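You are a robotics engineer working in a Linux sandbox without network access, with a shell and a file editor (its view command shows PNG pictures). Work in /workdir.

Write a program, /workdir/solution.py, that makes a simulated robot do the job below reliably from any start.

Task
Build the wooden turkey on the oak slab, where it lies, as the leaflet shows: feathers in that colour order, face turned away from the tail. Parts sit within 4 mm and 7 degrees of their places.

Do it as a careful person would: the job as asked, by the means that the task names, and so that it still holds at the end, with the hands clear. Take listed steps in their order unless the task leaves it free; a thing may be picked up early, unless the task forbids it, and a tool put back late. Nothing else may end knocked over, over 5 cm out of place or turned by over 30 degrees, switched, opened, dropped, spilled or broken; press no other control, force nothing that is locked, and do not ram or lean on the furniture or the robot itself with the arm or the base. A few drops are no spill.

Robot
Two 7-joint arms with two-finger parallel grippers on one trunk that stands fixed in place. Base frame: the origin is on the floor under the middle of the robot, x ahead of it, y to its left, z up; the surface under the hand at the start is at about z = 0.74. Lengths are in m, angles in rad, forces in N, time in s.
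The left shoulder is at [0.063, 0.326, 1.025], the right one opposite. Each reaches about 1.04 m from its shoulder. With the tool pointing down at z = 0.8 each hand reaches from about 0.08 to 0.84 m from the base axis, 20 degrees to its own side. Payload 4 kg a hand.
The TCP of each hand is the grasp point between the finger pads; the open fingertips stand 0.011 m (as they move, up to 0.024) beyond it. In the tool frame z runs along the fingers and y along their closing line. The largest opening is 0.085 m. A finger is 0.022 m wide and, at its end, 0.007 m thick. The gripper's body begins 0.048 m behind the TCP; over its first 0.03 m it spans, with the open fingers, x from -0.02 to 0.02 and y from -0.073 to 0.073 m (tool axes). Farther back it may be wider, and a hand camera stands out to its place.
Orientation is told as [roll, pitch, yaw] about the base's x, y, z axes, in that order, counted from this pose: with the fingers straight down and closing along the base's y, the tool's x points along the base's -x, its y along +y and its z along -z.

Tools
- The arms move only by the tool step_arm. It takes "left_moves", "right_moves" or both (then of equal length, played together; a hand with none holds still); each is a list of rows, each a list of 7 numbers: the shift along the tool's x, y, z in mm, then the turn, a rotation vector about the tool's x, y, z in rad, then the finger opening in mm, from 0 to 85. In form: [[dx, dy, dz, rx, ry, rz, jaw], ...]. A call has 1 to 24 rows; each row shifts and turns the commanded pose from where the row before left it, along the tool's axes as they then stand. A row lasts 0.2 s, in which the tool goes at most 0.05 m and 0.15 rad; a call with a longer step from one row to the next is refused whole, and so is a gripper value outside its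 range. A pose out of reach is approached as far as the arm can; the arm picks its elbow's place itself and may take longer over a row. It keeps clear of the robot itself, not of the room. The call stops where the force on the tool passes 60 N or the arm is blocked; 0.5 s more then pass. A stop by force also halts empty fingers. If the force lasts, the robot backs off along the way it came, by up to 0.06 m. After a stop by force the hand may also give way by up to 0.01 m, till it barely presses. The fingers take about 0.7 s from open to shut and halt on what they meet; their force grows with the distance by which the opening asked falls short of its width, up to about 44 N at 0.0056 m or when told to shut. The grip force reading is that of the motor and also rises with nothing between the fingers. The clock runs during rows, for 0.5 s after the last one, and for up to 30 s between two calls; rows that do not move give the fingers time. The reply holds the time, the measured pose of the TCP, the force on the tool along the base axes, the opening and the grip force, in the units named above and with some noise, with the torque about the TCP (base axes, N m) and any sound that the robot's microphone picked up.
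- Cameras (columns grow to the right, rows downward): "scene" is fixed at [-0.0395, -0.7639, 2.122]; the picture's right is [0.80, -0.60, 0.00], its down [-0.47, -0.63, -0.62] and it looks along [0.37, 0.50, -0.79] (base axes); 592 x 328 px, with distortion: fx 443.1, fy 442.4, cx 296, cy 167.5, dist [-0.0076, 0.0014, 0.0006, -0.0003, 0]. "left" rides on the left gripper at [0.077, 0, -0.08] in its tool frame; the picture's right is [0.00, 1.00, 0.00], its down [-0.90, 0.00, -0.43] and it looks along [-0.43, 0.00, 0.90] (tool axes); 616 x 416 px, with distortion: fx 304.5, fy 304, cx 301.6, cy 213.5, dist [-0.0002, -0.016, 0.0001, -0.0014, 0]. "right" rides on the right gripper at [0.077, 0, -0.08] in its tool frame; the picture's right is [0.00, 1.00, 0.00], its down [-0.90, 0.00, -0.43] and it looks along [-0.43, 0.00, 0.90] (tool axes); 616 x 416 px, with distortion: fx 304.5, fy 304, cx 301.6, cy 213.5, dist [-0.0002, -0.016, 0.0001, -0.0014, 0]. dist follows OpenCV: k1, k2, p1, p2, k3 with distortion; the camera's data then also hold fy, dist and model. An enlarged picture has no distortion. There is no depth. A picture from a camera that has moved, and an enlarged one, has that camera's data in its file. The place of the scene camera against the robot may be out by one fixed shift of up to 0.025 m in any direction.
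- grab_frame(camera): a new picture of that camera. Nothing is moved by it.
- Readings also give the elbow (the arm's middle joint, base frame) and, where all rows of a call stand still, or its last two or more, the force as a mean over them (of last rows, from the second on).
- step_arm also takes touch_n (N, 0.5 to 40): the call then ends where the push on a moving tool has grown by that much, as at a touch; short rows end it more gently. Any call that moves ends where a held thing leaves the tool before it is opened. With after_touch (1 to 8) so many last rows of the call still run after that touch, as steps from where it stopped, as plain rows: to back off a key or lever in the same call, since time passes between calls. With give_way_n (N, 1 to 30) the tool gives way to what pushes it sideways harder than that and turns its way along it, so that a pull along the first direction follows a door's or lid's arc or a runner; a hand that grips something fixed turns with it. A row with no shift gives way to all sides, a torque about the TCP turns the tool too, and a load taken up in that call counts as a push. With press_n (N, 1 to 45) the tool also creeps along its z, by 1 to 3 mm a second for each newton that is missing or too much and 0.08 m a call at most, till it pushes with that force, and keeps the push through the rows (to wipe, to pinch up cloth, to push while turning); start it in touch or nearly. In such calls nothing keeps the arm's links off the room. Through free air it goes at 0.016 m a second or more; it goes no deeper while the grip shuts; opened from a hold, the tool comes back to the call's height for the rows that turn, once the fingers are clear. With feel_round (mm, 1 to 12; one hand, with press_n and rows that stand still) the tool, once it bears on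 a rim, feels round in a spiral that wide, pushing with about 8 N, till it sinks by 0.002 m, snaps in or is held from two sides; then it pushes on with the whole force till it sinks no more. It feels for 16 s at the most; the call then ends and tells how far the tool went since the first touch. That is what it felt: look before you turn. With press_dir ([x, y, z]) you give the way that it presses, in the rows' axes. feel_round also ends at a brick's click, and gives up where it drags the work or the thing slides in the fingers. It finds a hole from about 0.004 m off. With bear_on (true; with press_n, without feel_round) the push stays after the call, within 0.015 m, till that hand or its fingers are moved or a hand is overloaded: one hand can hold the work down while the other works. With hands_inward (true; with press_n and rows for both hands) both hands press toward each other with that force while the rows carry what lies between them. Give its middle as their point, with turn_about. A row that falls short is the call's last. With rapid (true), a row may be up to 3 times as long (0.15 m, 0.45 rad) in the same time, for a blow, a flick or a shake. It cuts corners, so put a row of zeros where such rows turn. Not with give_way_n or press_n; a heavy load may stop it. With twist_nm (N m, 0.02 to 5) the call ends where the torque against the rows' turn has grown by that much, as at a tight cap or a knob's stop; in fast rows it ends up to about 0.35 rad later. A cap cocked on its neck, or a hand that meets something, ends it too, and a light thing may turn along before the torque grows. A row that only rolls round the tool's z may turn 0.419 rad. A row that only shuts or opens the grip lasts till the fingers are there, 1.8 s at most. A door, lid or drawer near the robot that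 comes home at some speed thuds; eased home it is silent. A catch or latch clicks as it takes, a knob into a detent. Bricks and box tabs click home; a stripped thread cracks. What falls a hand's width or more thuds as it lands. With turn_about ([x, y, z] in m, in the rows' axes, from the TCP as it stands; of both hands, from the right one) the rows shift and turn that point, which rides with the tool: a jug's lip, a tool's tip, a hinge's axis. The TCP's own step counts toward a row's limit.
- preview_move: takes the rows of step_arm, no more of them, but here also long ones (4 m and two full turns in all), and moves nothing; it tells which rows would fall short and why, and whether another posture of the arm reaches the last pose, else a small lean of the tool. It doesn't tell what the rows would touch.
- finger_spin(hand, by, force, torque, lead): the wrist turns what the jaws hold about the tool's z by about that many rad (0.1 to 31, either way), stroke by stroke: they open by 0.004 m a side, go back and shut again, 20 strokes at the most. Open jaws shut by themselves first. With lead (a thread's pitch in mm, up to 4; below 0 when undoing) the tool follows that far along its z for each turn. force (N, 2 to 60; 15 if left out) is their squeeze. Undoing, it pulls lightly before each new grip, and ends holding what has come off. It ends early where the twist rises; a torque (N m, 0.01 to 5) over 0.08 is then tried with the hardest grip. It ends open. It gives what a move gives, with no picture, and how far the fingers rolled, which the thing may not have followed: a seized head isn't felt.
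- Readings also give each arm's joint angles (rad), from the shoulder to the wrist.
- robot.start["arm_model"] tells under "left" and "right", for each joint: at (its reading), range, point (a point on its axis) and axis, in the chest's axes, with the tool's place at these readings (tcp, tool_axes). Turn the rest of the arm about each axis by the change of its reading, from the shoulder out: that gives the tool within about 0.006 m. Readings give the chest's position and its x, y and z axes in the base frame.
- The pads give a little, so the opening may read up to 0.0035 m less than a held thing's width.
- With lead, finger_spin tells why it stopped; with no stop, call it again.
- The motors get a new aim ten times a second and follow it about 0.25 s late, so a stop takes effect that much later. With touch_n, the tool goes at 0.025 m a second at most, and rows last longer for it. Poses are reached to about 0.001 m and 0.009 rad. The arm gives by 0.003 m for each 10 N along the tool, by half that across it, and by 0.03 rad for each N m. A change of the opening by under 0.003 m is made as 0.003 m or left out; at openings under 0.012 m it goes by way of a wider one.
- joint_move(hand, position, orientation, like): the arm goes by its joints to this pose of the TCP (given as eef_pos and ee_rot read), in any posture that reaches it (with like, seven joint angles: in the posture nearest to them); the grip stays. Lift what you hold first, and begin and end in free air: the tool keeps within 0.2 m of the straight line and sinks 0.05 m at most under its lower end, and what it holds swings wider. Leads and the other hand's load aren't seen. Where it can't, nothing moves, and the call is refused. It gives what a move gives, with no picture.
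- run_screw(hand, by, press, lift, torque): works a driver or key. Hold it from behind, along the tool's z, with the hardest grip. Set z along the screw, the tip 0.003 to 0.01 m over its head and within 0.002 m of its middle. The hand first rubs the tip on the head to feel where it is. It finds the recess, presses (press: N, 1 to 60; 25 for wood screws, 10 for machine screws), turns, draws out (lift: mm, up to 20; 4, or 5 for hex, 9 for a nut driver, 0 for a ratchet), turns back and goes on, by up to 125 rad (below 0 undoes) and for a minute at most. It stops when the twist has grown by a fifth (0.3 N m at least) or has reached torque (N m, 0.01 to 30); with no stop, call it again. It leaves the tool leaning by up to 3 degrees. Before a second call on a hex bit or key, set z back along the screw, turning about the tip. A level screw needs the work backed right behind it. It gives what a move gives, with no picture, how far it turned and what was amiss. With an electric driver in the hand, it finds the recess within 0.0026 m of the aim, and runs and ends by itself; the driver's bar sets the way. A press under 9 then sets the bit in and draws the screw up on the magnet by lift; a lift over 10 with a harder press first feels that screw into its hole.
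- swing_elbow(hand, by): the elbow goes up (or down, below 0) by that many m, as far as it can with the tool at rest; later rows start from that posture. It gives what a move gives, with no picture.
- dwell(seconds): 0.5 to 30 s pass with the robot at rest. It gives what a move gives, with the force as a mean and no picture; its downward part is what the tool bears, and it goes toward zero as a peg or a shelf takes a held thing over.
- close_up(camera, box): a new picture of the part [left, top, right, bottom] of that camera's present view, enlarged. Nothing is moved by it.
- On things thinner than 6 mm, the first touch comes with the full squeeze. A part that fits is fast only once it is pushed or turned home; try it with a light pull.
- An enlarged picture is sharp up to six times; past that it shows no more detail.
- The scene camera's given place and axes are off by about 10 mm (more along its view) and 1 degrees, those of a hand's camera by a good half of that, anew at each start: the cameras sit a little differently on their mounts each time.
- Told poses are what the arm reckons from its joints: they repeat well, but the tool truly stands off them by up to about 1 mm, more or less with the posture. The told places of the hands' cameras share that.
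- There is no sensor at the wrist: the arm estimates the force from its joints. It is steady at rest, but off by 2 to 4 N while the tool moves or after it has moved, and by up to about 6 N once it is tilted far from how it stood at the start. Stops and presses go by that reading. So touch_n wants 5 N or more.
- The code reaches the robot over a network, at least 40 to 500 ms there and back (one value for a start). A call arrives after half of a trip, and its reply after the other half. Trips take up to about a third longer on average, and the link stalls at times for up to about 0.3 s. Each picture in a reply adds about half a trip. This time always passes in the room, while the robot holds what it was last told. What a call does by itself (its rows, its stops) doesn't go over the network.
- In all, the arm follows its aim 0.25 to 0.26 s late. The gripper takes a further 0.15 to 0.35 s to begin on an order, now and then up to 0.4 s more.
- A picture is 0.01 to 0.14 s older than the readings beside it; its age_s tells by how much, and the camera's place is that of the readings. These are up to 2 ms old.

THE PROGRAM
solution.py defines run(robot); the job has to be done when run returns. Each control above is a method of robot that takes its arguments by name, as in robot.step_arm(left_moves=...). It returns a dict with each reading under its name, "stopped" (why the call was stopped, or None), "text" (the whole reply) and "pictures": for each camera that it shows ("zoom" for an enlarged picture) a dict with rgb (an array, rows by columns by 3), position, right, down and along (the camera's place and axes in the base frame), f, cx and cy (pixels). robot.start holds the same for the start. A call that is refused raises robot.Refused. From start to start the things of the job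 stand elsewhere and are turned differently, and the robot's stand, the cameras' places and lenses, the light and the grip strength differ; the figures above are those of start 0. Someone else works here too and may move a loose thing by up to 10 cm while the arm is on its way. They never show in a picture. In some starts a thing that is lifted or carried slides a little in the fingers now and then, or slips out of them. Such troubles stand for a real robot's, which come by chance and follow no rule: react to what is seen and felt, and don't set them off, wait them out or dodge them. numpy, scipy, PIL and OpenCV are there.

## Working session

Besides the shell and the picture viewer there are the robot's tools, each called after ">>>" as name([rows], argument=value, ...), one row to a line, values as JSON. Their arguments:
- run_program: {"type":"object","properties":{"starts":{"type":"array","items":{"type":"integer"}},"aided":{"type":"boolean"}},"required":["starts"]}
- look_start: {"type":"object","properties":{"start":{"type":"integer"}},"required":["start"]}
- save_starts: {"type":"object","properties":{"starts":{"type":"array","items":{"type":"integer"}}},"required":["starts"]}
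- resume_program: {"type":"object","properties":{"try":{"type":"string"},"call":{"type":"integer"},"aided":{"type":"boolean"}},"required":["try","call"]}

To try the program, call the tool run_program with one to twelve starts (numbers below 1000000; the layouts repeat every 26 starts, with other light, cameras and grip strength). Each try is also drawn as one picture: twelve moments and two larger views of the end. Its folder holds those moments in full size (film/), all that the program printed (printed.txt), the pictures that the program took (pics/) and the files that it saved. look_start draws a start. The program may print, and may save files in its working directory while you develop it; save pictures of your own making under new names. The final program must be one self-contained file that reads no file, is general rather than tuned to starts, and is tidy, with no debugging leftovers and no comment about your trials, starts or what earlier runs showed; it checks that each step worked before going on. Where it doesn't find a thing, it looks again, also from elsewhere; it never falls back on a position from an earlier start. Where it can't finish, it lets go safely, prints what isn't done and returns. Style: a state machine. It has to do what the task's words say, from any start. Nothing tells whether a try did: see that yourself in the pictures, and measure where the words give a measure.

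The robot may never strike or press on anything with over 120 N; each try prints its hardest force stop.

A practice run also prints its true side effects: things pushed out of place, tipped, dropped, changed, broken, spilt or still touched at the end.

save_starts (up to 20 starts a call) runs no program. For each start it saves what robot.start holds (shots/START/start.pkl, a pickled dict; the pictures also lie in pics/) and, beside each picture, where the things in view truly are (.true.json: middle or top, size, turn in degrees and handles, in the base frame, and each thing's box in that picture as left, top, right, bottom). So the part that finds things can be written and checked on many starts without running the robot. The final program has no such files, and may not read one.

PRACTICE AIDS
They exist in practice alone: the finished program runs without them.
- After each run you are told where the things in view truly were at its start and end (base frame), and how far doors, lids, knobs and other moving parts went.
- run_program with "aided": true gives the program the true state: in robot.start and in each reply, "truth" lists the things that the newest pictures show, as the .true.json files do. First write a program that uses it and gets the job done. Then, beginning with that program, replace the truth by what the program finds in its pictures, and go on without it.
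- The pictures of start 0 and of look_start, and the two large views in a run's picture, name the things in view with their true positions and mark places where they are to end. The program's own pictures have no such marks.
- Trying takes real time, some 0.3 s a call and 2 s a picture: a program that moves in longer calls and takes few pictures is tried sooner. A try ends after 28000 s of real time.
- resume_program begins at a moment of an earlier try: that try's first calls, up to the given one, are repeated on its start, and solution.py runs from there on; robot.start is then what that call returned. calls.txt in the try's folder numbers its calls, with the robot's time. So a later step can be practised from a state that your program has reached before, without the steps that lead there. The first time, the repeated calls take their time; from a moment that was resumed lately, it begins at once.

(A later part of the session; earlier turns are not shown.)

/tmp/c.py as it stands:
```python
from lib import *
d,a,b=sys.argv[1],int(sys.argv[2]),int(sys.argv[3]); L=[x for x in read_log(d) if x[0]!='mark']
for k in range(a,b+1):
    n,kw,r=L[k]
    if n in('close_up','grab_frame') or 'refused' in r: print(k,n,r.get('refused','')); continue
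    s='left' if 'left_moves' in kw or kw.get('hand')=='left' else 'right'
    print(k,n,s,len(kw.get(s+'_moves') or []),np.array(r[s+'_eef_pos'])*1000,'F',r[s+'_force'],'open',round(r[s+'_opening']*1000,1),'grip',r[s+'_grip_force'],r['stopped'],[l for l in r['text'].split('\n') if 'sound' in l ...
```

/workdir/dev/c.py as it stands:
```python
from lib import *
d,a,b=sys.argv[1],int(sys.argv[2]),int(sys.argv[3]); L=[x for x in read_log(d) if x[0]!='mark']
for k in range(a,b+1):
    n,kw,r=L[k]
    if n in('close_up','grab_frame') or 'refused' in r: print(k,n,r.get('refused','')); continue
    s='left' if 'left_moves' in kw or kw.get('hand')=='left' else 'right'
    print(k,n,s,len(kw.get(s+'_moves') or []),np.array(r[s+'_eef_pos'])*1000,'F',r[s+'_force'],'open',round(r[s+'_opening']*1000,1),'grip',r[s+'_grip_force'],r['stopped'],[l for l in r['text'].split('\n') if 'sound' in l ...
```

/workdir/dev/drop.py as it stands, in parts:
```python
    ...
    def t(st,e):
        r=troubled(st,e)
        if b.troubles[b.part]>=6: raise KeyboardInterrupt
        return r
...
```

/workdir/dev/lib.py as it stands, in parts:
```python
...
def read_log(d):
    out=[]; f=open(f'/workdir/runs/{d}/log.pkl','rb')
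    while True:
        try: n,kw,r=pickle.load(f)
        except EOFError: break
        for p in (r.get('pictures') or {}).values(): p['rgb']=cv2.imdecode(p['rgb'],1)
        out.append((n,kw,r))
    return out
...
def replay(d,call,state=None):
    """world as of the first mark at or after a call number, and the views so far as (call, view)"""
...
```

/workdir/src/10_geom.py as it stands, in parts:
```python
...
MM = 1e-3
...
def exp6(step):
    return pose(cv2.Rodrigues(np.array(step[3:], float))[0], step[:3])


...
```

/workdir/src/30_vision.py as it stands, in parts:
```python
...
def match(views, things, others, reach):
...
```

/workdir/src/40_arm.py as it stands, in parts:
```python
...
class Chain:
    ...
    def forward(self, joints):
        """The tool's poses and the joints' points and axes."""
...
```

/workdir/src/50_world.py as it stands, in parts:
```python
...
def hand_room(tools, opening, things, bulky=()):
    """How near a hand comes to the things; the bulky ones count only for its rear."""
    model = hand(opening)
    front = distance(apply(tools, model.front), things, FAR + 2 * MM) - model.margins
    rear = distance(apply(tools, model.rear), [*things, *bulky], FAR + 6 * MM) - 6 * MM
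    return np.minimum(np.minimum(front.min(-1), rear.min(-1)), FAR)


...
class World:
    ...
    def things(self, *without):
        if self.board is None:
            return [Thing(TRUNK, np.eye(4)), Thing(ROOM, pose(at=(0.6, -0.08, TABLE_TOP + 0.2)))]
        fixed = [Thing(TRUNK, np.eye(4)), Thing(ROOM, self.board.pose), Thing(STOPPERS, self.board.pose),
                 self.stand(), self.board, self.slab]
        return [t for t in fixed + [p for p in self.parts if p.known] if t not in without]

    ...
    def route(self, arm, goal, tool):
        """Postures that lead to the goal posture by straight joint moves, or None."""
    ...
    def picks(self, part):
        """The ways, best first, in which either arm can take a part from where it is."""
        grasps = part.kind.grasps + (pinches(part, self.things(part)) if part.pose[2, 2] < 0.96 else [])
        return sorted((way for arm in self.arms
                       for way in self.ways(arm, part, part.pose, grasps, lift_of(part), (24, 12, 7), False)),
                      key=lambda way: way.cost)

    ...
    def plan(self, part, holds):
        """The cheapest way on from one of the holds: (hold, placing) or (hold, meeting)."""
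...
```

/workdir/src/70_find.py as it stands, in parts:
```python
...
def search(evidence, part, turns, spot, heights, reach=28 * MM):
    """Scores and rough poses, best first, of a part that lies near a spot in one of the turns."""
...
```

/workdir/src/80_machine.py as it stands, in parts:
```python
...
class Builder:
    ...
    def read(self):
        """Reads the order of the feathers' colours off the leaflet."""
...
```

```bash
cd /workdir && grep -n -B25 -A12 "feel_round" runs/006_start8/solution.py | cut -c1-220 | head -90; head -60 runs/006_start8/printed.txt | cut -c1-260; head -60 runs/006_start8/trace.txt | cut -c1-260
```

```text
111-    view('right','cR3',sl,0.36,85,170,z)
112-    b.jm('right',np.array([0.45,-0.4,1.05]),ori(0,0,90))
113-    view('left','cL0',sl,0.36,70,-20,z)
114-    view('left','cL1',sl,0.36,65,-80,z)
115-    view('left','cL2',sl,0.36,45,-50,z)
116-    view('left','cL3',sl,0.36,85,-170,z)
117-    P=np.array([0.5,-0.08,1.0])
118-    p,R=look_pose(P,0.33,12,-90); b.jm('left',p,R)
119-    b.jm('right',P,ori(0,0,90))
120-    for j in (85,36,5):
121-        grip('right',j); snap('left',f'g{j}',[(P+up(0.07),0.22)]); b.full('right',f'own{j}')
122-    grip('right',85); spin('right',-90); snap('left','gside',[(P+up(0.07),0.22)]); spin('right',90)
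123-    def show(name,c,sz,turns):
124-        b.go('right',P,ori(0,0,90))
125-        snap('left',name+'0',[(P+up(c),sz)]); b.full('right',name+'own'); 
126-        for i,a in enumerate(turns):
127-            spin('right',a); snap('left',f'{name}{i+1}',[(P+up(c),sz)])
128-    # tail holder
129-    t=T['tail holder']; g=np.array([t[0],t[1],0.850]); R=ori(0,0,90)
130-    grip('right',45); b.go('right',g+up(0.1),R); b.go('right',g,R); grip('right',0); b.go('right',g+up(0.1),R)
131-    show('tail',-0.04,0.14,[-90])
132-    b.go('right',P,ori(0,0,90))
133-    g=S+[0.04,0,0.862]
134-    b.go('right',g+up(0.03),R); b.go('right',g+up(0.02),R); b.go('right',g+up(0.02),R)
135-    b.go('right',g-up(0.004),R,touch_n=8); print(b.last['text'])
136:    b.last=robot.step_arm(right_moves=[[0,0,0,0,0,0,0]]*5,press_n=12,feel_round=4); print(b.last['text'])
137-    grip('right',45); b.go('right',g+up(0.12),R)
138-    # head
139-    hd=T['turkey head']; R=ori(0,0,25+90)
140-    g=hd+[-0.004,-0.008,0]; g[2]=0.776
141-    R=ori(0,0,25)
142-    grip('right',60); b.go('right',g+up(0.12),ori(0,0,90)); b.go('right',g+up(0.12),R); b.go('right',g,R,touch_n=10); grip('right',0); b.go('right',g+up(0.14),R)
143-    show('head',-0.015,0.09,[-90,180])
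144-    b.go('right',P,ori(75,0,0)@R0@ori(0,0,90)); snap('left','headU',[(P,0.09)])
145-    b.go('right',P,ori(0,0,90)); b.go('right',g+up(0.14),R); b.go('right',g+up(0.001),R,touch_n=10); grip('right',60); b.go('right',g+up(0.14),R)
146-    for nm,key in (('hat','turkey hat'),('pump','wooden pumpkin')):
147-        g=T[key].copy(); g[2]=0.777; R=ori(0,-15,0)@R0@ori(0,0,60)
148-        grip('right',55); b.go('right',np.array([0.62,-0.1,0.97]),ori(0,0,90)); b.go('right',g+[-0.04,0,0.14],R); b.go('right',g,R,touch_n=10); grip('right',0); b.go('right',g+[-0.05,0,0.2],R)
left t 2.2 err [ 0.5  0.9 -0.1] [-0.11 -0.29 -0.11] q [-1.302, 0.393, -1.325, 1.674, 0.386, 1.377, 3.063] F [-1.5, -0.7, 0.6] op 0.0853 None []
jm [ 0.555 -0.038  1.045] 0.0 [ 0.54  0.57 -0.    1.08  0.02  1.38  2.95]
right t 6.3 err [0.  0.3 0. ] [-0.09 -0.08  0.1 ] q [0.52, 0.571, -0.047, 1.082, 0.052, 1.377, 2.927] F [0.0, -1.8, 0.7] op 0.0853 None []
jm [ 0.579 -0.085  1.041] 0.0 [ 0.35  0.57 -0.    1.1  -0.18  1.37 -2.06]
right t 23.5 err [-0.4  0.1  0.3] [-0.02  0.   -0.19] q [0.342, 0.574, -0.007, 1.105, -0.173, 1.365, -2.07] F [0.1, -0.2, 0.4] op 0.0853 None []
jm [ 0.495 -0.138  1.005] 0.0 [ 0.2   0.18 -0.    1.97 -0.58  0.63 -2.06]
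right t 28.5 err [-0.6 -0.3  0.4] [ 0.02 -0.02  0.08] q [0.173, 0.178, -0.03, 1.967, -0.574, 0.632, -2.061] F [-0.5, 0.7, 1.9] op 0.0853 None []
jm [ 0.558 -0.019  1.046] 0.0 [ 0.61  0.61  0.    1.02  0.11  1.41 -0.8 ]
right t 35.0 err [-0.3  0.3  0.1] [-0.18 -0.05  0.14] q [0.609, 0.607, -0.009, 1.021, 0.115, 1.41, -0.801] F [0.4, -1.6, 0.9] op 0.0853 None []
jm [ 0.45 -0.4   1.05] 0.0 [-0.18  0.22 -0.    1.6   0.    1.33 -1.39]
right t 39.9 err [-0.1 -0.5  0.2] [0.   0.   0.18] q [-0.185, 0.218, -0.003, 1.597, 0.0, 1.326, -1.386] F [-0.3, 0.2, 1.1] op 0.0853 None []
jm [ 0.555 -0.012  1.045] 0.0 [ 0.62  0.65 -0.    0.95  0.03  1.44  2.87]
left t 45.7 err [-0.4 -0.6  0. ] [0.02 0.06 0.  ] q [0.602, 0.649, -0.037, 0.944, 0.054, 1.442, 2.855] F [-0.4, -0.1, 0.4] op 0.0853 None []
jm [0.579 0.035 1.041] 0.0 [ 0.43  0.63  0.    1.01 -0.17  1.39 -2.15]
left t 63.0 err [-0.4  0.2  0.1] [ 0.22 -0.13  0.05] q [0.443, 0.625, 0.024, 1.014, -0.178, 1.391, -2.147] F [-1.3, 0.0, 0.4] op 0.0853 None []
jm [0.495 0.088 1.005] 0.0 [ 0.34  0.21 -0.    1.93 -0.51  0.58 -2.24]
left t 68.2 err [0.3 0.  0.2] [0.15 0.13 0.21] q [0.353, 0.206, 0.012, 1.927, -0.501, 0.583, -2.251] F [-1.2, 1.0, -0.3] op 0.0853 None []
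jm [ 0.558 -0.031  1.046] 0.0 [ 0.68  0.69  0.    0.86  0.11  1.49 -0.86]
left t 75.0 err [-0.5 -0.2 -0. ] [-0.2   0.18  0.15] q [0.675, 0.695, -0.01, 0.862, 0.115, 1.487, -0.864] F [-2.9, 0.6, 1.2] op 0.0853 None []
jm [0.5   0.137 1.104] 0.0 [-0.2   0.45  0.    1.68 -1.09  1.49 -0.98]
left t 81.4 err [0.  0.1 0.3] [ 0.08 -0.17 -0.17] q [-0.183, 0.447, 0.019, 1.682, -1.094, 1.499, -0.979] F [1.4, 1.2, -2.2] op 0.0853 None []
jm [ 0.5  -0.08  1.  ] 0.0 [ 0.51  0.5   0.    1.34  0.    1.3  -2.08]
right t 84.3 err [-0.1  0.4 -0.4] [-0.11  0.11 -0.22] q [0.525, 0.506, 0.016, 1.335, -0.005, 1.304, -2.084] F [0.8, -1.4, 1.2] op 0.0853 None []
grip 0.0853 0.1
grip 0.036 0.1
grip 0.0044 0.1
grip 0.0853 0.1
right t 98.7 err [0.3 0.2 0.2] [-0.17 -0.11  0.13] q [0.325, 0.529, -0.325, 1.326, 0.171, 1.312, -0.651] F [-1.2, -0.7, 1.2] op 0.0853 None []
right t 103.7 err [ 0.  -0.7 -0.5] [ 0.29 -0.   -0.01] q [0.525, 0.501, 0.021, 1.34, -0.01, 1.297, -2.077] F [-0.3, 0.1, 0.8] op 0.0853 None []
grip 0.0452 0.0
right t 108.0 err [-0.6 -0.3  0.9] [ 0.11 -0.11  0.01] q [0.07, 1.133, 0.079, 0.253, -0.073, 1.754, -1.621] F [-0.3, -1.7, 0.9] op 0.0452 None []
right t 109.4 err [-0.1 -0.6 -0.5] [-0.23  0.29 -0.1 ] q [0.084, 1.134, 0.08, 0.576, -0.07, 1.44, -1.613] F [0.3, -0.2, 0.5] op 0.0452 None []
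grip 0.0201 41.0
right t 112.8 err [-0.9  0.  -0.5] [-0.23 -0.11 -0.1 ] q [0.075, 1.129, 0.089, 0.264, -0.079, 1.749, -1.623] F [-1.3, -2.3, 1.6] op 0.0201 None []
right t 115.6 err [-0.7 -0.4  1.2] [0.17 0.12 0.3 ] q [0.532, 0.501, 0.035, 1.339, -0.021, 1.302, -2.063] F [-0.6, -2.2, -0.6] op 0.0201 None []
right t 120.8 err [ 0.  -0.2 -0.1] [-0.    0.   -0.09] q [0.309, 0.529, -0.339, 1.328, 0.169, 1.314, -0.648] F [1.1, 0.3, -0.4] op 0.0201 None []
right t 125.8 err [0.3 0.5 0.3] [ 0.11 -0.34  0.13] q [0.541, 0.499, 0.044, 1.342, -0.021, 1.295, -2.066] F [0.7, -0.7, -0.1] op 0.0201 None []
right t 127.4 err [ 0.7 -0.2 -1.2] [0.   0.   0.13] q [0.511, 0.942, 0.063, 0.859, -0.051, 1.342, -2.032] F [-0.2, -1.8, -0.4] op 0.0201 None []
right t 128.3 err [-0.9 -0.2  0.5] [ 0.    0.4  -0.39] q [0.511, 0.951, 0.063, 0.867, -0.056, 1.332, -2.039] F [-0.1, 0.1, 0.5] op 0.0201 None []
right t 129.2 err [ 0.4 -0.3  0.3] [ 0.   -0.11  0.13] q [0.513, 0.946, 0.063, 0.878, -0.052, 1.318, -2.032] F [0.5, -1.1, -1.6] op 0.0201 None []
right t 131.1 err [ 0.1 -0.2  5.5] [-0.17 -0.11  0.07] q [0.504, 0.963, 0.037, 0.904, -0.026, 1.276, -2.046] F [0.7, -2.7, 1.6] op 0.0201 stopped in row 1 (right hand): the force on the tool changed by as much as was asked; the commanded pose now lies on the r
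time_s: 131.1
left_eef_pos: [0.4999, 0.1373, 1.1038]
left_ee_rot: [0.007, -1.122, -1.581]
left_force: [1.1, 2.1, -1.3]
left_torque: [-0.16, -0.21, -0.12]
left_opening: 0.0853
left_grip_force: 0.0
left_joint angles: [-0.183, 0.447, 0.019, 1.681, -1.094, 1.499, -0.979]
left_elbow: [0.238, 0.3679, 1.4041]
right_eef_pos: [0.6301, -0.0252, 0.8635]
right_ee_rot: [-0.002, 0.003, 1.572]
right_force: [0.7, -2.7, 1.6]
right_torque: [0.31, 0.19, 0.11]
right_opening: 0.0201
right_grip_force: 40.7
right_joint angles: [0.504, 0.963, 0.037, 0.904, -0.026, 1.276, -2.046]
right_elbow: [0.3652, -0.168, 1.265]
right joints allow a turn about the tool's z of: [1.222, -5.585]
chest position: [-0.0001, 0.0, 1.0247]head: cannot open 'runs/006_start8/trace.txt' for reading: No such file or directory
```

```bash
cd /workdir && sed -n 60,100p runs/006_start8/printed.txt | cut -c1-420
```

```text
chest position: [-0.0001, 0.0, 1.0247]
chest axes: [[1.0, 0.0, 0.0], [0.0, 1.0, 0.0], [0.0, 0.0, 1.0]]
stopped in row 1 (right hand): the force on the tool changed by as much as was asked; the commanded pose now lies on the row's line, as far along as the tool got
time_s: 148.3
left_eef_pos: [0.4997, 0.1375, 1.1038]
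left_ee_rot: [0.007, -1.124, -1.581]
left_force: [1.2, 2.3, -1.3]
left_mean force: [1.01, 2.0, -1.25]
left_torque: [-0.26, -0.14, -0.06]
left_opening: 0.0853
left_grip_force: 0.1
left_joint angles: [-0.183, 0.447, 0.019, 1.681, -1.094, 1.499, -0.979]
left_elbow: [0.238, 0.3679, 1.4041]
right_eef_pos: [0.6301, -0.0277, 0.8639]
right_ee_rot: [-0.005, -0.017, 1.526]
right_force: [-0.5, 10.6, 8.0]
right_mean force: [-0.24, -1.63, 7.72]
right_torque: [0.19, 0.25, 0.48]
right_opening: 0.0204
right_grip_force: 40.3
right_joint angles: [0.504, 0.948, 0.063, 0.937, -0.066, 1.246, -2.065]
right_elbow: [0.3619, -0.17, 1.2699]
right joints allow a turn about the tool's z of: [1.222, -5.585]
the right tool went since the first touch: [-0.0001, -0.0027, 0.0]
chest position: [-0.0002, 0.0002, 1.0247]
chest axes: [[1.0, 0.0, 0.0001], [0.0, 1.0, -0.0002], [-0.0001, 0.0002, 1.0]]
grip 0.0452 0.0
right t 151.5 err [ 1.5 -8.6 -7.1] [-0.8   0.3  -1.42] q [0.506, 0.911, 0.084, 0.654, -0.056, 1.588, -2.051] F [-0.2, -1.2, 0.3] op 0.0452 None []
grip 0.0598 0.1
right t 155.2 err [ 0.7  0.4 -0.6] [-0.23  0.   -0.1 ] q [0.253, 0.775, 0.082, 1.189, -0.059, 1.18, -1.745] F [-1.2, -0.2, 3.0] op 0.0598 None []
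right t 158.5 err [-0.1 -1.1  1.1] [-0.06 -0.15  0.21] q [0.379, 0.78, 0.342, 1.204, -0.255, 1.196, -2.74] F [-0.1, -0.6, 1.2] op 0.0598 None []
right t 163.6 err [-0.2  3.2 24.2] [-0.14 -0.38  0.44] q [0.386, 0.899, 0.325, 1.307, -0.302, 0.977, -2.705] F [1.1, 1.9, 3.1] op 0.0598 stopped in row 4 (right hand): the force on the tool changed by as much as was asked; the commanded pose now lies on the row's line, as far along as the tool got ["stopped in row 4 (right hand): the force on the tool changed by as much as was asked; the commanded pose now lies on th
grip 0.0 32.8
right t 166.8 err [-2.5  3.3 -7.2] [-0.06  0.54 -0.13] q [0.396, 0.775, 0.367, 1.176, -0.271, 1.244, -2.744] F [-0.9, -0.5, -0.3] op 0.0 None []
right t 169.3 err [ 0.2 -0.5  1. ] [ 0.12 -0.11  0.41] q [0.579, 0.499, 0.11, 1.34, -0.054, 1.302, -2.032] F [-0.2, -0.9, -0.8] op 0.0 None []
right t 174.5 err [-0.1  0.2  0.1] [0.11 0.29 0.02] q [0.347, 0.522, -0.274, 1.326, 0.134, 1.312, -0.616] F [-0.7, -0.2, 1.5] op 0.0 None []
right t 182.7 err [ 0.2 -0.1 -0.4] [ 0.   -0.11  0.2 ] q [1.161, 0.763, 1.306, 1.365, -0.735, 1.541, -3.06] F [0.4, -1.0, -0.6] op 0.0 None []
right t 188.4 err [ 0.7 -0.6  0.2] [ 0.12 -0.18 -0.25] q [0.159, 0.731, 0.407, 1.88, -1.454, 1.653, -0.525] F [-2.2, 0.9, 1.2] op 0.0 None []
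right t 193.1 err [0.2 0.5 0.5] [ 0.06 -0.11  0.01] q [0.976, 0.581, 0.803, 1.358, -0.415, 1.372, -1.747] F [0.3, -1.1, 1.5] op 0.0 None []
right t 195.6 err [-0.5 -0.4 -0.9] [0.14 0.38 0.04] q [0.641, 0.899, 0.97, 1.18, -0.716, 1.405, -2.459] F [0.4, 0.8, 0.7] op 0.0 None []
right t 201.2 err [ 1.8 -0.6 31.1] [ 0.07 -0.16  0.1 ] q [0.641, 1.026, 0.911, 1.307, -0.817, 1.187, -2.377] F [0.5, -1.6, 2.7] op 0.0 stopped in row 4 (right hand): the force on the tool changed by as much as was asked; the commanded pose now lies on the row's line, as far along as the tool got ["stopped in row 4 (right hand): the force on the tool changed by as much as was asked; the commanded pose now lies on the 
```

```bash
cd /workdir && cat > dev/bias.py <<'E'
import re,glob,sys,numpy as np
from collections import defaultdict
np.set_printoptions(precision=2,suppress=True)
def vec(s): return np.array(s.split(),float)
D=defaultdict(list)
for f in sorted(sum((glob.glob(f'/workdir/runs/{a}*/trace.txt') for a in sys.argv[1:]),[])):
    tries=[];k=0;wn=0
    for l in open(f):
        m=re.match(r'\[.*\] (\w+) (.*)',l)
        if m:
            part=m.group(2)
            if m.group(1)=='RELEASE' and tries:
                kind=part.split()[-1]; ang=0
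                if kind=='feather': ang=20*(k-3); k+=1
                if kind=='wing': ang=65*(2*wn-1); wn+=1
                a=np.radians(ang); y=np.array([0,np.cos(a),-np.sin(a)]); u=np.array([w[0],w@y]); u/=np.linalg.norm(u)
                b,af=tries[-1]; R=np.array([u,[-u[1],u[0]]])
                D[kind].append(np.r_[R@af[:2],len(tries)])
                if len(tries)>1: print(f.split('/')[-2],part,ang,'u',u,'tries',len(tries),'ok before',b[:2],'after',af[:2],'| missed',[tuple(t[0][:2]) for t in tries[:-1]][:6].__repr__().replace('np.float64',''))
                tries=[]
        m=re.search(r'watch \[(.*)\]',l)
        if m: w=vec(m.group(1))
        m=re.search(r'before push: tip \[(.*)\]',l)
        if m: b=vec(m.group(1))
        m=re.search(r'push 4.5 .* tip \[(.*?)\]',l)
        if m: tries.append((b,vec(m.group(1))))
for k,v in D.items(): v=np.array(v); print(k,len(v),'mean',v.mean(0),'sd',v.std(0))
E
python3 dev/bias.py 014 015 | sed -E 's/ +/ /g; s/[()]([-0-9.]+)[)]/\1/g' | cut -c1-240
```

```text
014_start26 red feather -60 u [ 0.95 -0.3 ] tries 2 ok before [-0.31 0.28] after [-0.35 -0.13] | missed [(-0.11, -0.41)]
014_start26 wing -65 u [ 0.81 -0.59] tries 7 ok before [-0.36 -0.16] after [-0.47 0. ] | missed [(-0.29, -0.26), (0.07, -0.06), (0.71, -0.16), (-0.64, 0.03), (0.14, 0.88), (0.2, -1.05)]
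014_start27 green feather 0 u [ 0.82 -0.57] tries 6 ok before [ 0.28 -0.66] after [ 0.33 -1.18] | missed [(-0.06, 0.48), (0.12, -0.3), (1.16, -0.3), (-0.77, -0.06), (-0.18, 1.1)]
014_start28 orange feather -40 u [ 0.91 -0.41] tries 2 ok before [-0.07 0.42] after [0.14 0.12] | missed [(0.22, -0.16)]
014_start32 orange feather -40 u [ 0.91 -0.41] tries 3 ok before [1.32 0.23] after [ 1.5 -0.6] | missed [(-0.27, -0.22), (-0.24, 0.1)]
014_start32 yellow feather -20 u [0.98 0.2 ] tries 2 ok before [0.09 0.06] after [0.23 0.3 ] | missed [(0.22, -0.0)]
014_start4 head 0 u [0.23 0.97] tries 2 ok before [-0.4 -0.24] after [0.18 0.04] | missed [(-0.23, -0.3)]
014_start43 red feather -60 u [ 0.8 -0.6] tries 2 ok before [-0.12 -0.19] after [ 0.41 -0.13] | missed [(-0.05, 0.38)]
014_start48 red feather -60 u [ 0.81 -0.59] tries 4 ok before [-0.88 0.38] after [-0.98 -0.05] | missed [(0.41, -0.04), (-0.18, -0.26), (0.47, 0.06)]
015_start10 red feather -60 u [ 0.8 -0.6] tries 2 ok before [0.04 0.1 ] after [-0.71 0.2 ] | missed [(-0.27, 0.05)]
015_start10 pumpkin 0 u [ 0.6 -0.8] tries 2 ok before [-0.1 -0.42] after [0.31 0.38] | missed [(-0.09, 0.26)]
015_start10 wing -65 u [ 0.69 -0.73] tries 4 ok before [-0.68 0.03] after [-1.19 0.66] | missed [(-0.26, -0.29), (-0.38, -0.21), (0.82, -0.18)]
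015_start15 red feather -60 u [-0.42 -0.91] tries 2 ok before [ 0.29 -0.15] after [ 0.49 -0.8 ] | missed [(-0.23, 0.15)]
015_start15 wing 65 u [0.18 0.98] tries 2 ok before [-0.12 -0.21] after [-0.37 0.38] | missed [(-0.31, 0.09)]
015_start16 red feather -60 u [ 0.8 -0.6] tries 2 ok before [-0.14 -0.23] after [ 0.46 -0.08] | missed [(-0.05, 0.26)]
015_start18 yellow feather -20 u [ 0.93 -0.36] tries 3 ok before [ 1.16 -0.13] after [1.05 0. ] | missed [(-0.03, -0.48), (-0.07, 0.39)]
015_start19 red feather -60 u [-0.42 -0.91] tries 30 ok before [-0.23 -1.07] after [ 0.09 -0.99] | missed [(-0.25, -0.25), (0.24, 0.08), (0.69, 0.36), (-0.54, 0.1), (0.3, 0.65), (0.01, -1.22)]
015_start3 pumpkin 0 u [ 0.59 -0.81] tries 4 ok before [ 0.12 -0.11] after [ 0.21 -0.43] | missed [(-0.27, -1.51), (-0.06, -0.95), (-0.06, -0.95)]
015_start3 wing 65 u [0.18 0.98] tries 2 ok before [ 0.02 -0.29] after [-0.46 -0.11] | missed [(-0.05, -0.2)]
015_start7 green feather 0 u [1. 0.] tries 2 ok before [-0.19 -0.01] after [ 0.1 -0.23] | missed [(0.15, 0.14)]
015_start9 red feather -60 u [ 0.8 -0.6] tries 7 ok before [0.05 0.09] after [-0.57 0.53] | missed [(0.23, 0.47), (0.06, 0.25), (1.33, -0.26), (-0.8, -0.32), (-0.41, 0.46), (0.36, -0.93)]
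015_start9 yellow feather -20 u [ 0.93 -0.36] tries 3 ok before [ 0.93 -0.1 ] after [ 1.63 -0.12] | missed [(0.35, -0.15), (0.2, 0.28)]
tail 20 mean [0.21 0.07 1. ] sd [0.28 0.24 0. ]
feather 132 mean [0.04 0.06 1.43] sd [0.45 0.33 2.62]
body 16 mean [ 0.11 -0.07 1. ] sd [0.22 0.35 0. ]
pumpkin 18 mean [0.05 0.03 1.22] sd [0.23 0.28 0.71]
wing 35 mean [-0.19 0.04 1.31] sd [0.43 0.32 1.12]
head 15 mean [ 0.1 -0.13 1.07] sd [0.23 0.25 0.25]
hat 15 mean [0.01 0.02 1. ] sd [0.34 0.31 0. ]
```

```bash
cd /workdir && grep -n "TROUBLE\|DROP" runs/015_start18/trace.txt | cut -c1-250; n=$(grep -n "blocked" runs/015_start18/trace.txt | head -1 | cut -d: -f1); sed -n "$((n-22)),$((n+25))p" runs/015_start18/trace.txt | sed -E 's/ +/ /g' | cut -c1-200; tail -12 runs/015_start18/trace.txt | cut -c1-200;  tail -22 runs/015_start18/printed.txt | cut -c1-250
```

```text
25:  DROP tail aim [630.41  76.14 859.43]
39:  TROUBLE AIM the tail slipped out of the right hand
369:  DROP yellow feather start [536.98 306.19 846.7 ]
606:  TROUBLE PICK the fingers shut to 0.0 mm on the head
627:  DROP head start [398.37   2.85 905.94]
628:  TROUBLE CARRY the head slipped out of the left hand
664:  TROUBLE PICK the left arm stopped: stopped in row 6 (left hand): the arm was blocked (hand on something outside); the commanded pose is now the measured one
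676:  DROP hat aim [580.12  68.83 961.23]
677:  TROUBLE AIM the hat slipped out of the left hand
[911|1648s] CARRY head
 place left dir [0.99 0.02 0.17] watch [-0.09 0.93 -0.36]
[914|1660s] AIM head
 hold [0.8576579183642952, 0.7803195845220925] 0.89 moved(tool axes) [ 0.22 0.77 -1.06 -0.17 0.07 0.09]
 joint[916] [0.86 0.78] tip [-4.41 3.29 20.23] rot [ 0.45 -1.9 -0.41] part [-1.09 0.84 -0.51 0.06 0.09 0.17] host [-0.79 -2.27 0.65]
 hold [0.858903578714847, 0.854549673430856] 0.89 moved(tool axes) [ 0.2 -0.22 -0.11 0.26 -0.1 -0.03]
 joint[920] [0.86 0.85] tip [ 0.37 -3.63 10.91] rot [-0.09 0.88 -0.13] part [ 0.05 -0.33 -0.14 0.02 -0.13 -0.25] host [ 0.67 2.58 -2.66]
 hold [0.8593389236568691, 0.8508322226470192] 0.89 moved(tool axes) [-0.03 0.12 -0.03 0.3 -0.12 0.14]
 joint[924] [0.86 0.85] tip [ 0.34 -0.3 4.41] rot [ 0.43 0.15 -0.9 ] part [ 0.11 0.2 0.07 0.19 -0.15 -0.25] host [ 0.78 -0.11 0.28]
[924|1675s] INSERT head
 before push: tip [0.34 0.1 1.52]
 push 4.5 None tip [ 0.49 -0.08 -4.47] F [ 1.6 -0.32 -0.29]
 push 20.0 None tip [ 0.12 -0.17 -17.49] F [0.57 0.67 4.61]
 hold [0.8586435231554475, 0.8357129436768493] 0.89 moved(tool axes) [-0.36 -0.05 0.53 -0.04 -0.07 -0.05]
 joint[931] [0.86 0.84] tip [ 0.41 -0.17 -17.42] rot [-0.01 0.3 0.06] part [ 0.53 -0.02 0.47 -0.05 -0.06 0.04] host [ 0.52 -0.17 0.39]
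 push 20.0 None tip [ 0.95 -0.22 -17.44] F [-0.04 0.63 9.1 ]
 hold [0.8688829171933307, 0.8328074542248399] 0.9 moved(tool axes) [-0.1 0.16 0.06 0.06 0.34 0. ]
 joint[934] [0.87 0.83] tip [ 0.52 -0.06 -17.5 ] rot [-0.32 0.23 -0.07] part [-0.29 0.14 -0.05 0.01 0.33 -0.1 ] host [0.2 0.3 0.01]
[934|1694s] RELEASE head
 joint[939] [0.89 0.83] tip [ 0.34 0.15 -17.54] rot [ 0.49 -2.75 -0.09] part [-0.5 0.15 -0.08 0.69 -2.16 -0.6 ] host [-0.72 -0.04 -0.02]
[939|1704s] CHOOSE head
[939|1704s] PICK hat
 TROUBLE PICK the left arm stopped: stopped in row 6 (left hand): the arm was blocked (hand on something outside); the commanded pose is now the measured one
[942|1733s] RECOVER hat
[942|1733s] CHECK_BOARD hat
 park right
[947|1740s] CHOOSE hat
[947|1740s] PICK hat
 take left w28 c0.2 at[-3.73 0. 31.93] z[ 0.26 0. -0.97] dir [ 0.19 -0.17 -0.97] corr [ 1.17 -0.74 -1.26 0.12 -0.04 0.14] open 40
 opening 26.4 F [-1.9 -0.9 -0.8] err [-0.18 0.62 -0.41 -0.26 0.1 -0.33]
[955|1776s] DECIDE hat
 hold [0.9113119007235078] 0.93 moved(tool axes) [ 0.42 0.85 0.57 1.04 -0.31 0.26]
[956|1776s] CARRY hat
 place left dir [ 0.18 -0.2 -0.96] watch [ 0.51 0.79 -0.33]
 DROP hat aim [580.12 68.83 961.23]
 TROUBLE AIM the hat slipped out of the left hand
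[960|1798s] RECOVER hat
[962|1802s] CHECK_BOARD hat
 park right
[965|1807s] CHOOSE hat
[965|1807s] LOCATE hat
 identify 0.96
 examine hat [376.49 21.58 752.7 ] True [-0.01 0. 1. ]
[970|1815s] CHOOSE hat
[970|1815s] PICK hat
 take left w28 c0.2 at[-3.73 0. 31.93] z[ 0.26 0. -0.97] dir [-0.07 -0.25 -0.97] corr [ 0.92 0.37 -0.9 0.37 -0.51 0.79] open 52
 opening 26.8 F [-1.5 -0.6 -0.8] err [ 0.21 0.26 -0.01 0.15 -0.07 -0.07]
[978|1858s] DECIDE hat
   before push: tip [ 0.17 -0.39  2.82]
   push 4.5 None tip [-0.11 -0.26 -5.1 ] F [-0.96  0.15 -0.2 ]
   push 13.5 None tip [ -0.18  -0.14 -11.92] F [-1.57  0.44  2.08]
   hold [0.8938755446008804, 0.8341524904494599] 0.91 moved(tool axes) [ 0.25  0.02  0.3  -0.05 -0.11  0.12]
   joint[1009] [0.89 0.83] tip [ -0.2   -0.1  -11.88] rot [-0.4  -0.01  0.  ] part [-0.01  0.11 -0.35 -0.05 -0.13  0.  ] host [ 0.19 -0.01 -0.38]
[1009|1949s] RELEASE hat
   joint[1014] [0.92 0.85] tip [ -0.27  -0.15 -12.05] rot [0.52 0.09 0.  ] part [ 0.04 -0.52  0.15  1.01 -0.13  0.  ] host [-0.09 -0.23  0.33]
[1014|1961s] CHOOSE hat
[1014|1961s] INSPECT None
   park right
   park left
   park right
aim: the tail slipped out of the right hand
pick: the fingers shut to 0.0 mm on the head
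carry: the head slipped out of the left hand
pick: the left arm stopped: stopped in row 6 (left hand): the arm was blocked (hand on something outside); the commanded pose is now the measured one
aim: the hat slipped out of the left hand
not done: the tail
not done: the red feather
not done: the orange feather
not done: the yellow feather
not done: the green feather
not done: the red feather
not done: the pumpkin
not done: the wing
seated 6 sim 1983 calls 1021 wall 3847 cpu 791
```

View /workdir/runs/015_start18/film.png

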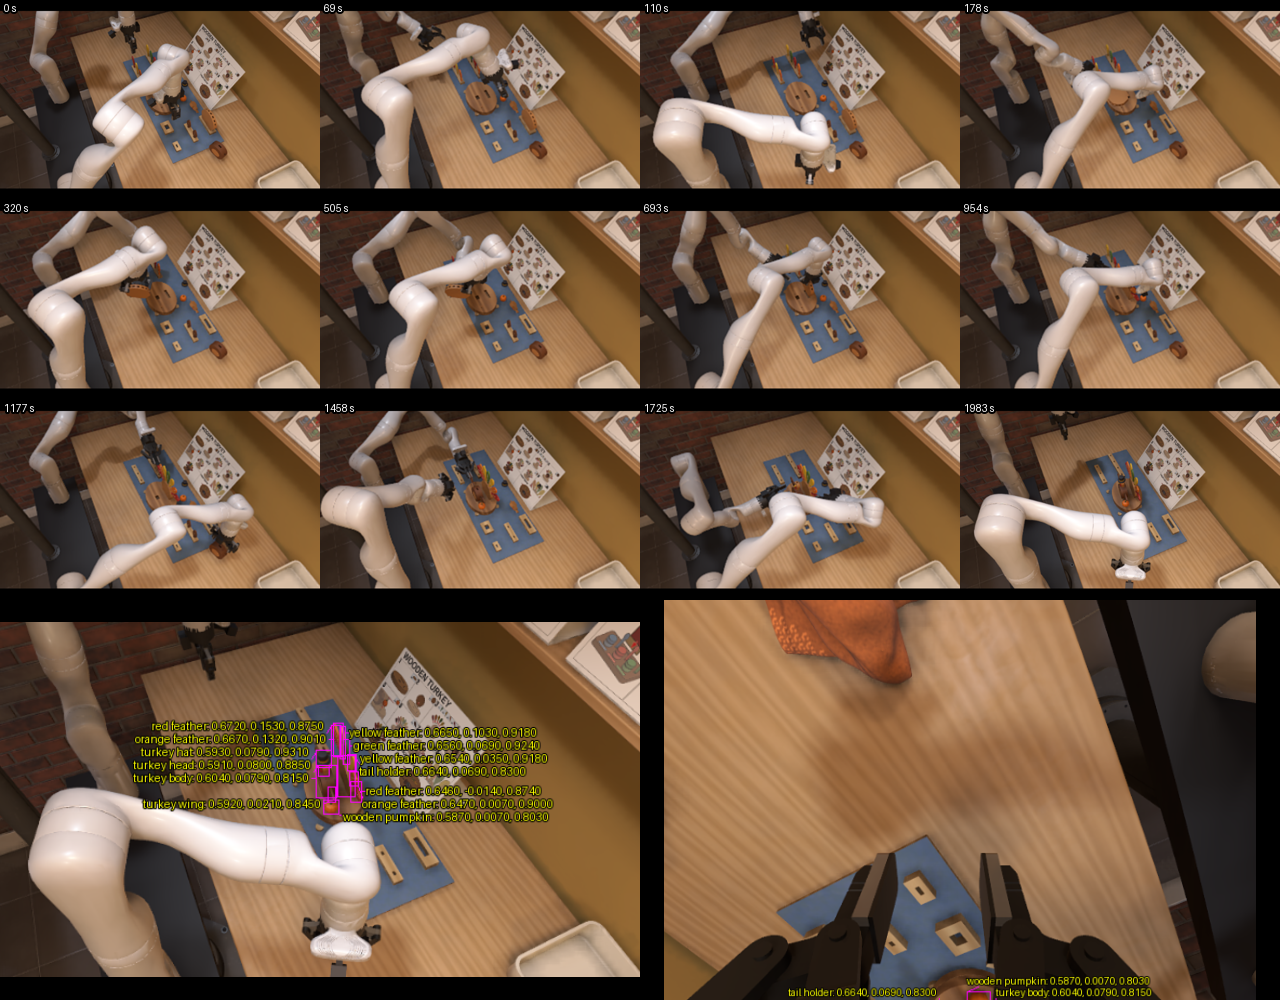

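```bash
cd /workdir && ./py dev/c.py 015_start18 934 947 | cut -c1-260; cat dev/blk.py; ./py dev/blk.py 015_start18 942 | cut -c1-200; cat dev/rt.py
```

```text
934 close_up 
935 step_arm left 3 [545.7  75.  895.3] F [-3.8, -5.2, 1.7] open 40.8 grip 34.6 None []
936 step_arm left 1 [545.7  75.4 894.9] F [-2.3, -5.8, -1.3] open 55.3 grip 0.0 None []
937 step_arm left 6 [491.6  72.3 886.2] F [-1.9, -6.1, -1.2] open 55.6 grip 0.1 None []
938 close_up 
939 close_up 
940 step_arm left 1 [491.8  72.4 886.3] F [-2.0, -6.1, -1.3] open 52.4 grip 0.1 None []
941 step_arm left 24 [623.3 116.6 917. ] F [-4.3, -0.8, -1.7] open 52.0 grip 0.1 None []
942 step_arm left 6 [766.  100.4 888.2] F [-1.5, -0.8, 5.1] open 55.3 grip 0.7 stopped in row 6 (left hand): the arm was blocked (hand on something outside); the commanded pose is now the measured one []
943 step_arm right 9 [ 399.6 -419.8 1029.5] F [1.1, 0.4, 0.2] open 36.4 grip 0.0 None []
944 step_arm left 10 [ 479.2   84.4 1095.1] F [-1.8, -2.1, -0.5] open 51.6 grip 0.0 None []
945 joint_move left 0 [ 479.2   84.2 1100.9] F [-1.4, -1.5, -1.7] open 51.6 grip 0.0 None []
946 grab_frame 
947 grab_frame 
"""blk.py run call : the arms at a blocked call"""
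from lib import *
d,c=sys.argv[1],int(sys.argv[2]); L=[x for x in read_log(d) if x[0]!='mark']
w,V,S=replay(d,c)
for k in range(c-2,c+1):
    n,kw,r=L[k]
    if 'left_eef_pos' not in r: print(k,n); continue
    print(k,n,[x for x in kw],len(kw.get('left_moves') or kw.get('right_moves') or []),r['stopped'])
    for a in w.arms:
        a.read(r); pts=a.chain.forward(a.joints[None])[1][0]
        print('  ',a.side,'q',a.joints,'tcp',a.pose[:3,3],'z',a.pose[:3,2],'elbow',pts[3],r[a.side+'_elbow'],'wrist',pts[5],'F',a.force)
for a in w.arms:
    print(a.side,'room',[(round(float(w.room(a,a.joints[None],[t])[0]/MM),1)) for t in w.obstacles(a)[:6]+a.other.things()])
940 step_arm ['left_moves'] 1 None
   left q [ 1.53  1.39  0.46  2.19  1.78  1.34 -0.6 ] tcp [0.49 0.07 0.89] z [0.99 0.04 0.15] elbow [ 0.08 -0.08  1.1 ] [0.084, -0.0832, 1.1] wrist [0.19 0.06 0.84] F [-2.  -6.1 -1.3]
   right q [ 0.04  0.79  0.22  1.16 -1.    1.62 -1.32] tcp [ 0.6  -0.13  1.02] z [-0.15  0.78 -0.61] elbow [ 0.36 -0.32  1.32] [0.3611, -0.3248, 1.3189] wrist [ 0.65 -0.37  1.2 ] F [-3.   0.2  2.5]
941 step_arm ['left_moves'] 24 None
   left q [ 0.64  0.79  0.21  1.16  0.22  1.19 -1.  ] tcp [0.62 0.12 0.92] z [ 0.18  0.29 -0.94] elbow [0.3  0.15 1.32] [0.303, 0.1549, 1.3199] wrist [0.57 0.03 1.21] F [-4.3 -0.8 -1.7]
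   right q [ 0.04  0.79  0.22  1.16 -1.    1.62 -1.32] tcp [ 0.6  -0.13  1.02] z [-0.15  0.78 -0.61] elbow [ 0.36 -0.32  1.32] [0.3611, -0.3248, 1.3189] wrist [ 0.65 -0.37  1.21] F [-2.9  0.1  1.8]
942 step_arm ['left_moves'] 6 stopped in row 6 (left hand): the arm was blocked (hand on something outside); the commanded pose is now the measured one
   left q [ 0.42  1.07  0.15  0.61  0.03  1.26 -0.95] tcp [0.77 0.1  0.89] z [ 0.23  0.08 -0.97] elbow [0.4  0.18 1.22] [0.4009, 0.184, 1.2241] wrist [0.69 0.08 1.19] F [-1.5 -0.8  5.1]
   right q [ 0.04  0.79  0.22  1.16 -1.    1.62 -1.32] tcp [ 0.6  -0.13  1.02] z [-0.15  0.78 -0.61] elbow [ 0.36 -0.32  1.32] [0.3611, -0.3248, 1.3189] wrist [ 0.65 -0.37  1.21] F [-3.1  0.7  1.3]
left room [20.0, 20.0, 20.0, 20.0, 20.0, 20.0, 20.0, 20.0, 20.0]
right room [20.0, 20.0, 20.0, 20.0, 20.0, 20.0, 20.0, 20.0, 20.0]
from lib import *
d,c,st=sys.argv[1],int(sys.argv[2]),sys.argv[3]; w,V,S=replay(d,c,st)
for a in w.arms:
    gs=dict(things=w.things(a.load),other=a.other.things(),unsure=w.unsure())
    print(a.side,a.pose[:3,3],a.pose[:3,2],a.joints,'load',a.load and a.load.name,'open',round(a.opening),{k:round(w.room(a,a.joints[None],g)[0]/MM,1) for k,g in gs.items() if g})
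    print('   ',[round(w.room(a,a.joints[None],[t])[0]/MM) for t in w.things(a.load)])
if st=='CARRY':
    a=next(a for a in w.arms if a.load); p=a.load; g=Grasp(inv(a.hold),a.grasp.width,a.grasp.cost)
    way=w.plan(p,[Way(a,g,a.pose[None],a.joints[None],0,0)])[1]; print(way.joints[2],way.path[2][:3,3],way.path[2][:3,2])
    print('goal room',[round(w.room(a,way.joints[[2]],[t])[0]/MM,1) for t in w.things(a.load)])
    t=time.time(); print(w.route(a,way.joints[2],way.path[2]),time.time()-t)
```

```bash
cd /workdir && cat > dev/rt2.py <<'E'
"""rt2.py RUN CALL: room along the rows of a call and the next"""
from lib import *
d,c=sys.argv[1],int(sys.argv[2]); L=[x for x in read_log(d) if x[0]!='mark']
w,V,S=replay(d,939,'PICK')
a=w.left; a.read(L[c-1][2]); T=a.pose
print([ (p.name,p.known,p.seated) for p in w.parts])
for k in (c,c+1):
    for r in L[k][1]['left_moves']:
        T=T@exp6(np.r_[np.array(r[:3])*MM,r[3:6]]); print(k,T[:3,3]/MM,T[:3,2],round(float(hand_room(T,52,w.things()))/MM,1))
hat=w.parts[-1]; way=w.plan(hat,w.picks(hat))[0]; print(way.arm.side,way.joints[0],way.path[0][:3,3])
st=w.route(a,way.joints[0],way.path[0]); print(st)
joints = np.vstack([np.linspace(x, y, int(np.abs(y - x).max() / 0.1) + 2)[1:] for x, y in zip([a.joints, *st], st)])
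tools=a.chain.forward(joints)[0]
for T,j in zip(tools,joints): print(T[:3,3]/MM,j,round(float(hand_room(T,52,w.things()))/MM,1))
E
./py dev/rt2.py 015_start18 941
```

```text
[('tail', True, np.True_), ('red feather', True, np.True_), ('orange feather', True, np.True_), ('yellow feather', True, np.True_), ('green feather', True, np.True_), ('yellow feather', True, np.True_), ('orange feather', True, np.True_), ('red feather', True, np.True_), ('body', True, np.True_), ('pumpkin', True, np.True_), ('wing', True, np.True_), ('wing', True, np.True_), ('head', True, np.True_), ('hat', True, np.False_)]
941 [496.33  79.48 887.06] [0.98 0.09 0.16] 20.0
941 [505.4   93.63 888.57] [0.97 0.17 0.16] 13.3
941 [512.63 108.08 888.48] [0.95 0.26 0.15] 7.0
941 [518.99 122.3  887.67] [0.93 0.34 0.13] 9.1
941 [524.18 136.13 885.88] [0.9  0.43 0.11] 12.2
941 [527.97 148.82 882.92] [0.86 0.5  0.08] 7.7
941 [531.14 160.76 879.45] [0.82 0.57 0.04] 12.8
941 [533.32 171.15 875.16] [ 0.77  0.64 -0.01] 15.8
941 [534.95 179.86 870.47] [ 0.72  0.69 -0.06] 3.8
941 [536.29 187.52 865.56] [ 0.67  0.74 -0.11] -8.0
941 [537.37 192.36 860.58] [ 0.61  0.77 -0.18] -16.3
941 [538.59 195.8  855.85] [ 0.55  0.8  -0.24] -20.9
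941 [540.   197.48 851.43] [ 0.5   0.81 -0.31] -17.4
941 [542.18 196.52 848.06] [ 0.44  0.81 -0.38] -14.0
941 [544.83 194.38 845.36] [ 0.39  0.8  -0.45] -13.9
941 [548.61 189.96 844.2 ] [ 0.34  0.78 -0.52] -14.0
941 [553.57 183.95 844.77] [ 0.3   0.75 -0.59] -11.8
941 [559.29 176.92 846.47] [ 0.26  0.71 -0.65] -10.7
941 [567.12 167.97 851.55] [ 0.23  0.66 -0.72] -13.7
941 [575.95 158.44 858.49] [ 0.2   0.6  -0.77] -10.4
941 [586.03 148.19 867.77] [ 0.18  0.53 -0.83] -8.8
941 [598.   137.51 881.24] [ 0.17  0.46 -0.87] -1.9
941 [610.81 126.86 897.04] [ 0.17  0.38 -0.91] -4.4
941 [624.85 116.43 916.49] [ 0.18  0.29 -0.94] -4.4
942 [639.86 106.9  940.49] [ 0.2   0.2  -0.96] -2.9
942 [659.79  99.92 950.05] [ 0.22  0.14 -0.97] -0.7
942 [690.78  99.64 918.74] [ 0.22  0.14 -0.97] 3.7
942 [719.09 101.88 885.06] [ 0.22  0.14 -0.97] 3.1
942 [744.46 106.53 849.34] [ 0.22  0.14 -0.97] 20.0
942 [756.34 109.46 831.  ] [ 0.22  0.14 -0.97] 20.0
left [ 0.4   1.11  0.    0.72  0.23  1.17 -1.04] [0.76 0.11 0.83]
[array([ 0.48,  0.74,  0.  ,  1.07,  0.24,  1.2 , -1.13]), array([ 0.4 ,  1.11,  0.  ,  0.72,  0.23,  1.17, -1.04])]
[506.    94.61 889.02] [ 1.46  1.35  0.43  2.12  1.68  1.33 -0.63] 12.5
[517.01 117.09 888.85] [ 1.4   1.31  0.41  2.05  1.59  1.32 -0.66] 9.4
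[525.07 138.8  886.13] [ 1.33  1.27  0.38  1.98  1.49  1.31 -0.7 ] 12.5
[530.53 158.51 881.15] [ 1.27  1.23  0.35  1.91  1.39  1.3  -0.73] 11.6
[533.93 175.09 874.41] [ 1.2   1.19  0.32  1.84  1.3   1.3  -0.76] 11.5
[536.03 187.61 866.62] [ 1.13  1.15  0.29  1.77  1.2   1.29 -0.8 ] -7.4
[537.71 195.4  858.66] [ 1.07  1.11  0.26  1.7   1.11  1.28 -0.83] -18.9
[539.93 198.13 851.58] [ 1.    1.07  0.23  1.63  1.01  1.27 -0.86] -15.5
[543.63 195.78 846.5 ] [ 0.94  1.03  0.2   1.56  0.91  1.26 -0.9 ] -13.8
[549.66 188.71 844.63] [ 0.87  0.99  0.17  1.49  0.82  1.25 -0.93] -13.7
[558.67 177.58 847.13] [ 0.81  0.95  0.14  1.42  0.72  1.25 -0.96] -10.0
[571.06 163.35 855.14] [ 0.74  0.91  0.12  1.35  0.63  1.24 -0.99] -12.3
[586.9  147.2  869.65] [ 0.68  0.87  0.09  1.28  0.53  1.23 -1.03] -7.2
[605.9  130.42 891.46] [ 0.61  0.82  0.06  1.21  0.44  1.22 -1.06] -4.1
[627.41 114.34 921.19] [ 0.55  0.78  0.03  1.14  0.34  1.21 -1.09] -4.4
[650.41 100.22 959.13] [ 0.48  0.74  0.    1.07  0.24  1.2  -1.13] -3.0
[680.18  99.33 930.54] [ 0.46  0.84  0.    0.98  0.24  1.2  -1.11] -0.8
[707.85 100.72 899.57] [ 0.44  0.93  0.    0.89  0.24  1.19 -1.08] -2.7
[733.1  104.34 866.48] [ 0.42  1.02  0.    0.81  0.24  1.18 -1.06] 14.1
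[755.68 110.09 831.53] [ 0.4   1.11  0.    0.72  0.23  1.17 -1.04] 20.0
```

```bash
cd /workdir && for s in 14 15; do n=$(grep -n "DROP" runs/015_start$s/trace.txt | tail -1 | cut -d: -f1); sed -n "$((n-3)),$((n+45))p" runs/015_start$s/trace.txt | sed -E 's/ +/ /g' | cut -c1-150; echo; done
```

```text
[564|1161s] CARRY head
 park right
 place left dir [-0. 0. -1.] watch [-0.39 0.84 -0.38]
 DROP head aim [560.83 -26.65 921.85]
 TROUBLE AIM the head slipped out of the left hand
[569|1178s] RECOVER head
[571|1183s] CHECK_BOARD head
 park left
[574|1190s] CHOOSE head
[574|1190s] LOCATE head
 park right
 identify 0.43
 examine head [574.65 0.44 836.49] False [0. 0.01 1. ]
 park left
 identify 0.55
 identify 0.56
 examine head [584.11 -26.55 805.3 ] False [0. 0.01 1. ]
 identify 0.64
 identify 0.64
 examine head [650.12 -11.18 811.35] False [0. 0.01 1. ]
 park right
 identify 0.26
 examine head [449.6 -32.89 757.19] False [0. 0.01 1. ]
 identify 0.39
 examine head [ 558.89 -140.99 765.19] False [0. 0.01 1. ]
 identify 0.51
 identify 0.49
 examine head [572.03 -56.06 836.49] False [0. 0.01 1. ]
 identify 0.42
 examine head [601.97 -85.09 808.44] False [0. 0.01 1. ]
 identify 0.33
 examine head [ 991.79 -267.65 764.17] False [0. 0.01 1. ]
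 identify 0.23
 examine head [325.56 331.27 796.33] False [0. 0.01 1. ]
 identify 0.2
 examine head [357.65 369.22 796.33] False [0. 0.01 1. ]
 identify 0.46
 examine head [547.78 87.51 762.28] False [0. 0.01 1. ]
 identify 0.15
 examine head [ 351.78 -223.19 757.19] False [0. 0.01 1. ]
 identify 0.3
 examine head [510.11 -32.49 836.49] False [0. 0.01 1. ]
 identify 0.41
 examine head [ 565.94 -120.04 811.35] False [0. 0.01 1. ]
 TROUBLE LOCATE not found: head
[655|1606s] RECOVER head
[655|1606s] CHECK_BOARD head
[658|1622s] CHOOSE head
[658|1622s] LOCATE head

 hold [0.8735538861080059] 0.89 moved(tool axes) [-0.6 -0.34 0.07 -0.6 0.98 -0. ]
[772|1777s] CARRY hat
 place left dir [ 0.01 0. -1. ] watch [-0.41 0.9 -0.12]
 DROP hat aim [567.3 22.56 959.68]
 TROUBLE AIM the hat slipped out of the left hand
[775|1796s] RECOVER hat
[777|1801s] CHECK_BOARD hat
 park right
[780|1805s] CHOOSE hat
[780|1805s] LOCATE hat
 identify 0.41
 examine hat [675.17 90.05 762.91] False [-0. -0.01 1. ]
 identify 0.38
 examine hat [533.37 -13.72 792.76] False [-0. -0.01 1. ]
 park right
 identify 0.37
 examine hat [ 507.69 -129.79 760.38] False [-0. -0.01 1. ]
 identify 0.08
 examine hat [ 358.14 -356.08 752.38] False [-0. -0.01 1. ]
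 identify 0.53
 identify 0.53
 examine hat [ 616.63 -100.08 760.38] False [-0. -0.01 1. ]
 identify 0.0
 examine hat [600.95 -48.59 806.76] False [-0. -0.01 1. ]
 park right
 identify 0.46
 examine hat [557.66 105.35 792.76] False [-0. -0.01 1. ]
 identify 0.27
 examine hat [532.57 154.22 760.38] False [-0. -0.01 1. ]
 identify 0.63
 identify 0.44
 examine hat [682.22 51.08 776.91] False [-0. -0.01 1. ]
 park left
 identify 0.41
 examine hat [516.04 -91.26 760.38] False [-0. -0.01 1. ]
 identify 0.0
 examine hat [ 760.87 -232.28 762.91] False [-0. -0.01 1. ]
 identify 0.61
 identify 0.0
 examine hat [ 652.31 -185.48 760.38] False [-0. -0.01 1. ]
 TROUBLE LOCATE not found: hat
[851|1982s] RECOVER hat
[851|1982s] CHECK_BOARD hat
[853|1990s] CHOOSE hat
[853|1990s] LOCATE hat
 park left
 identify 0.69
 examine hat [541.01 -1.6 806.8 ] False [-0. -0.01 1. ]
 park right
```

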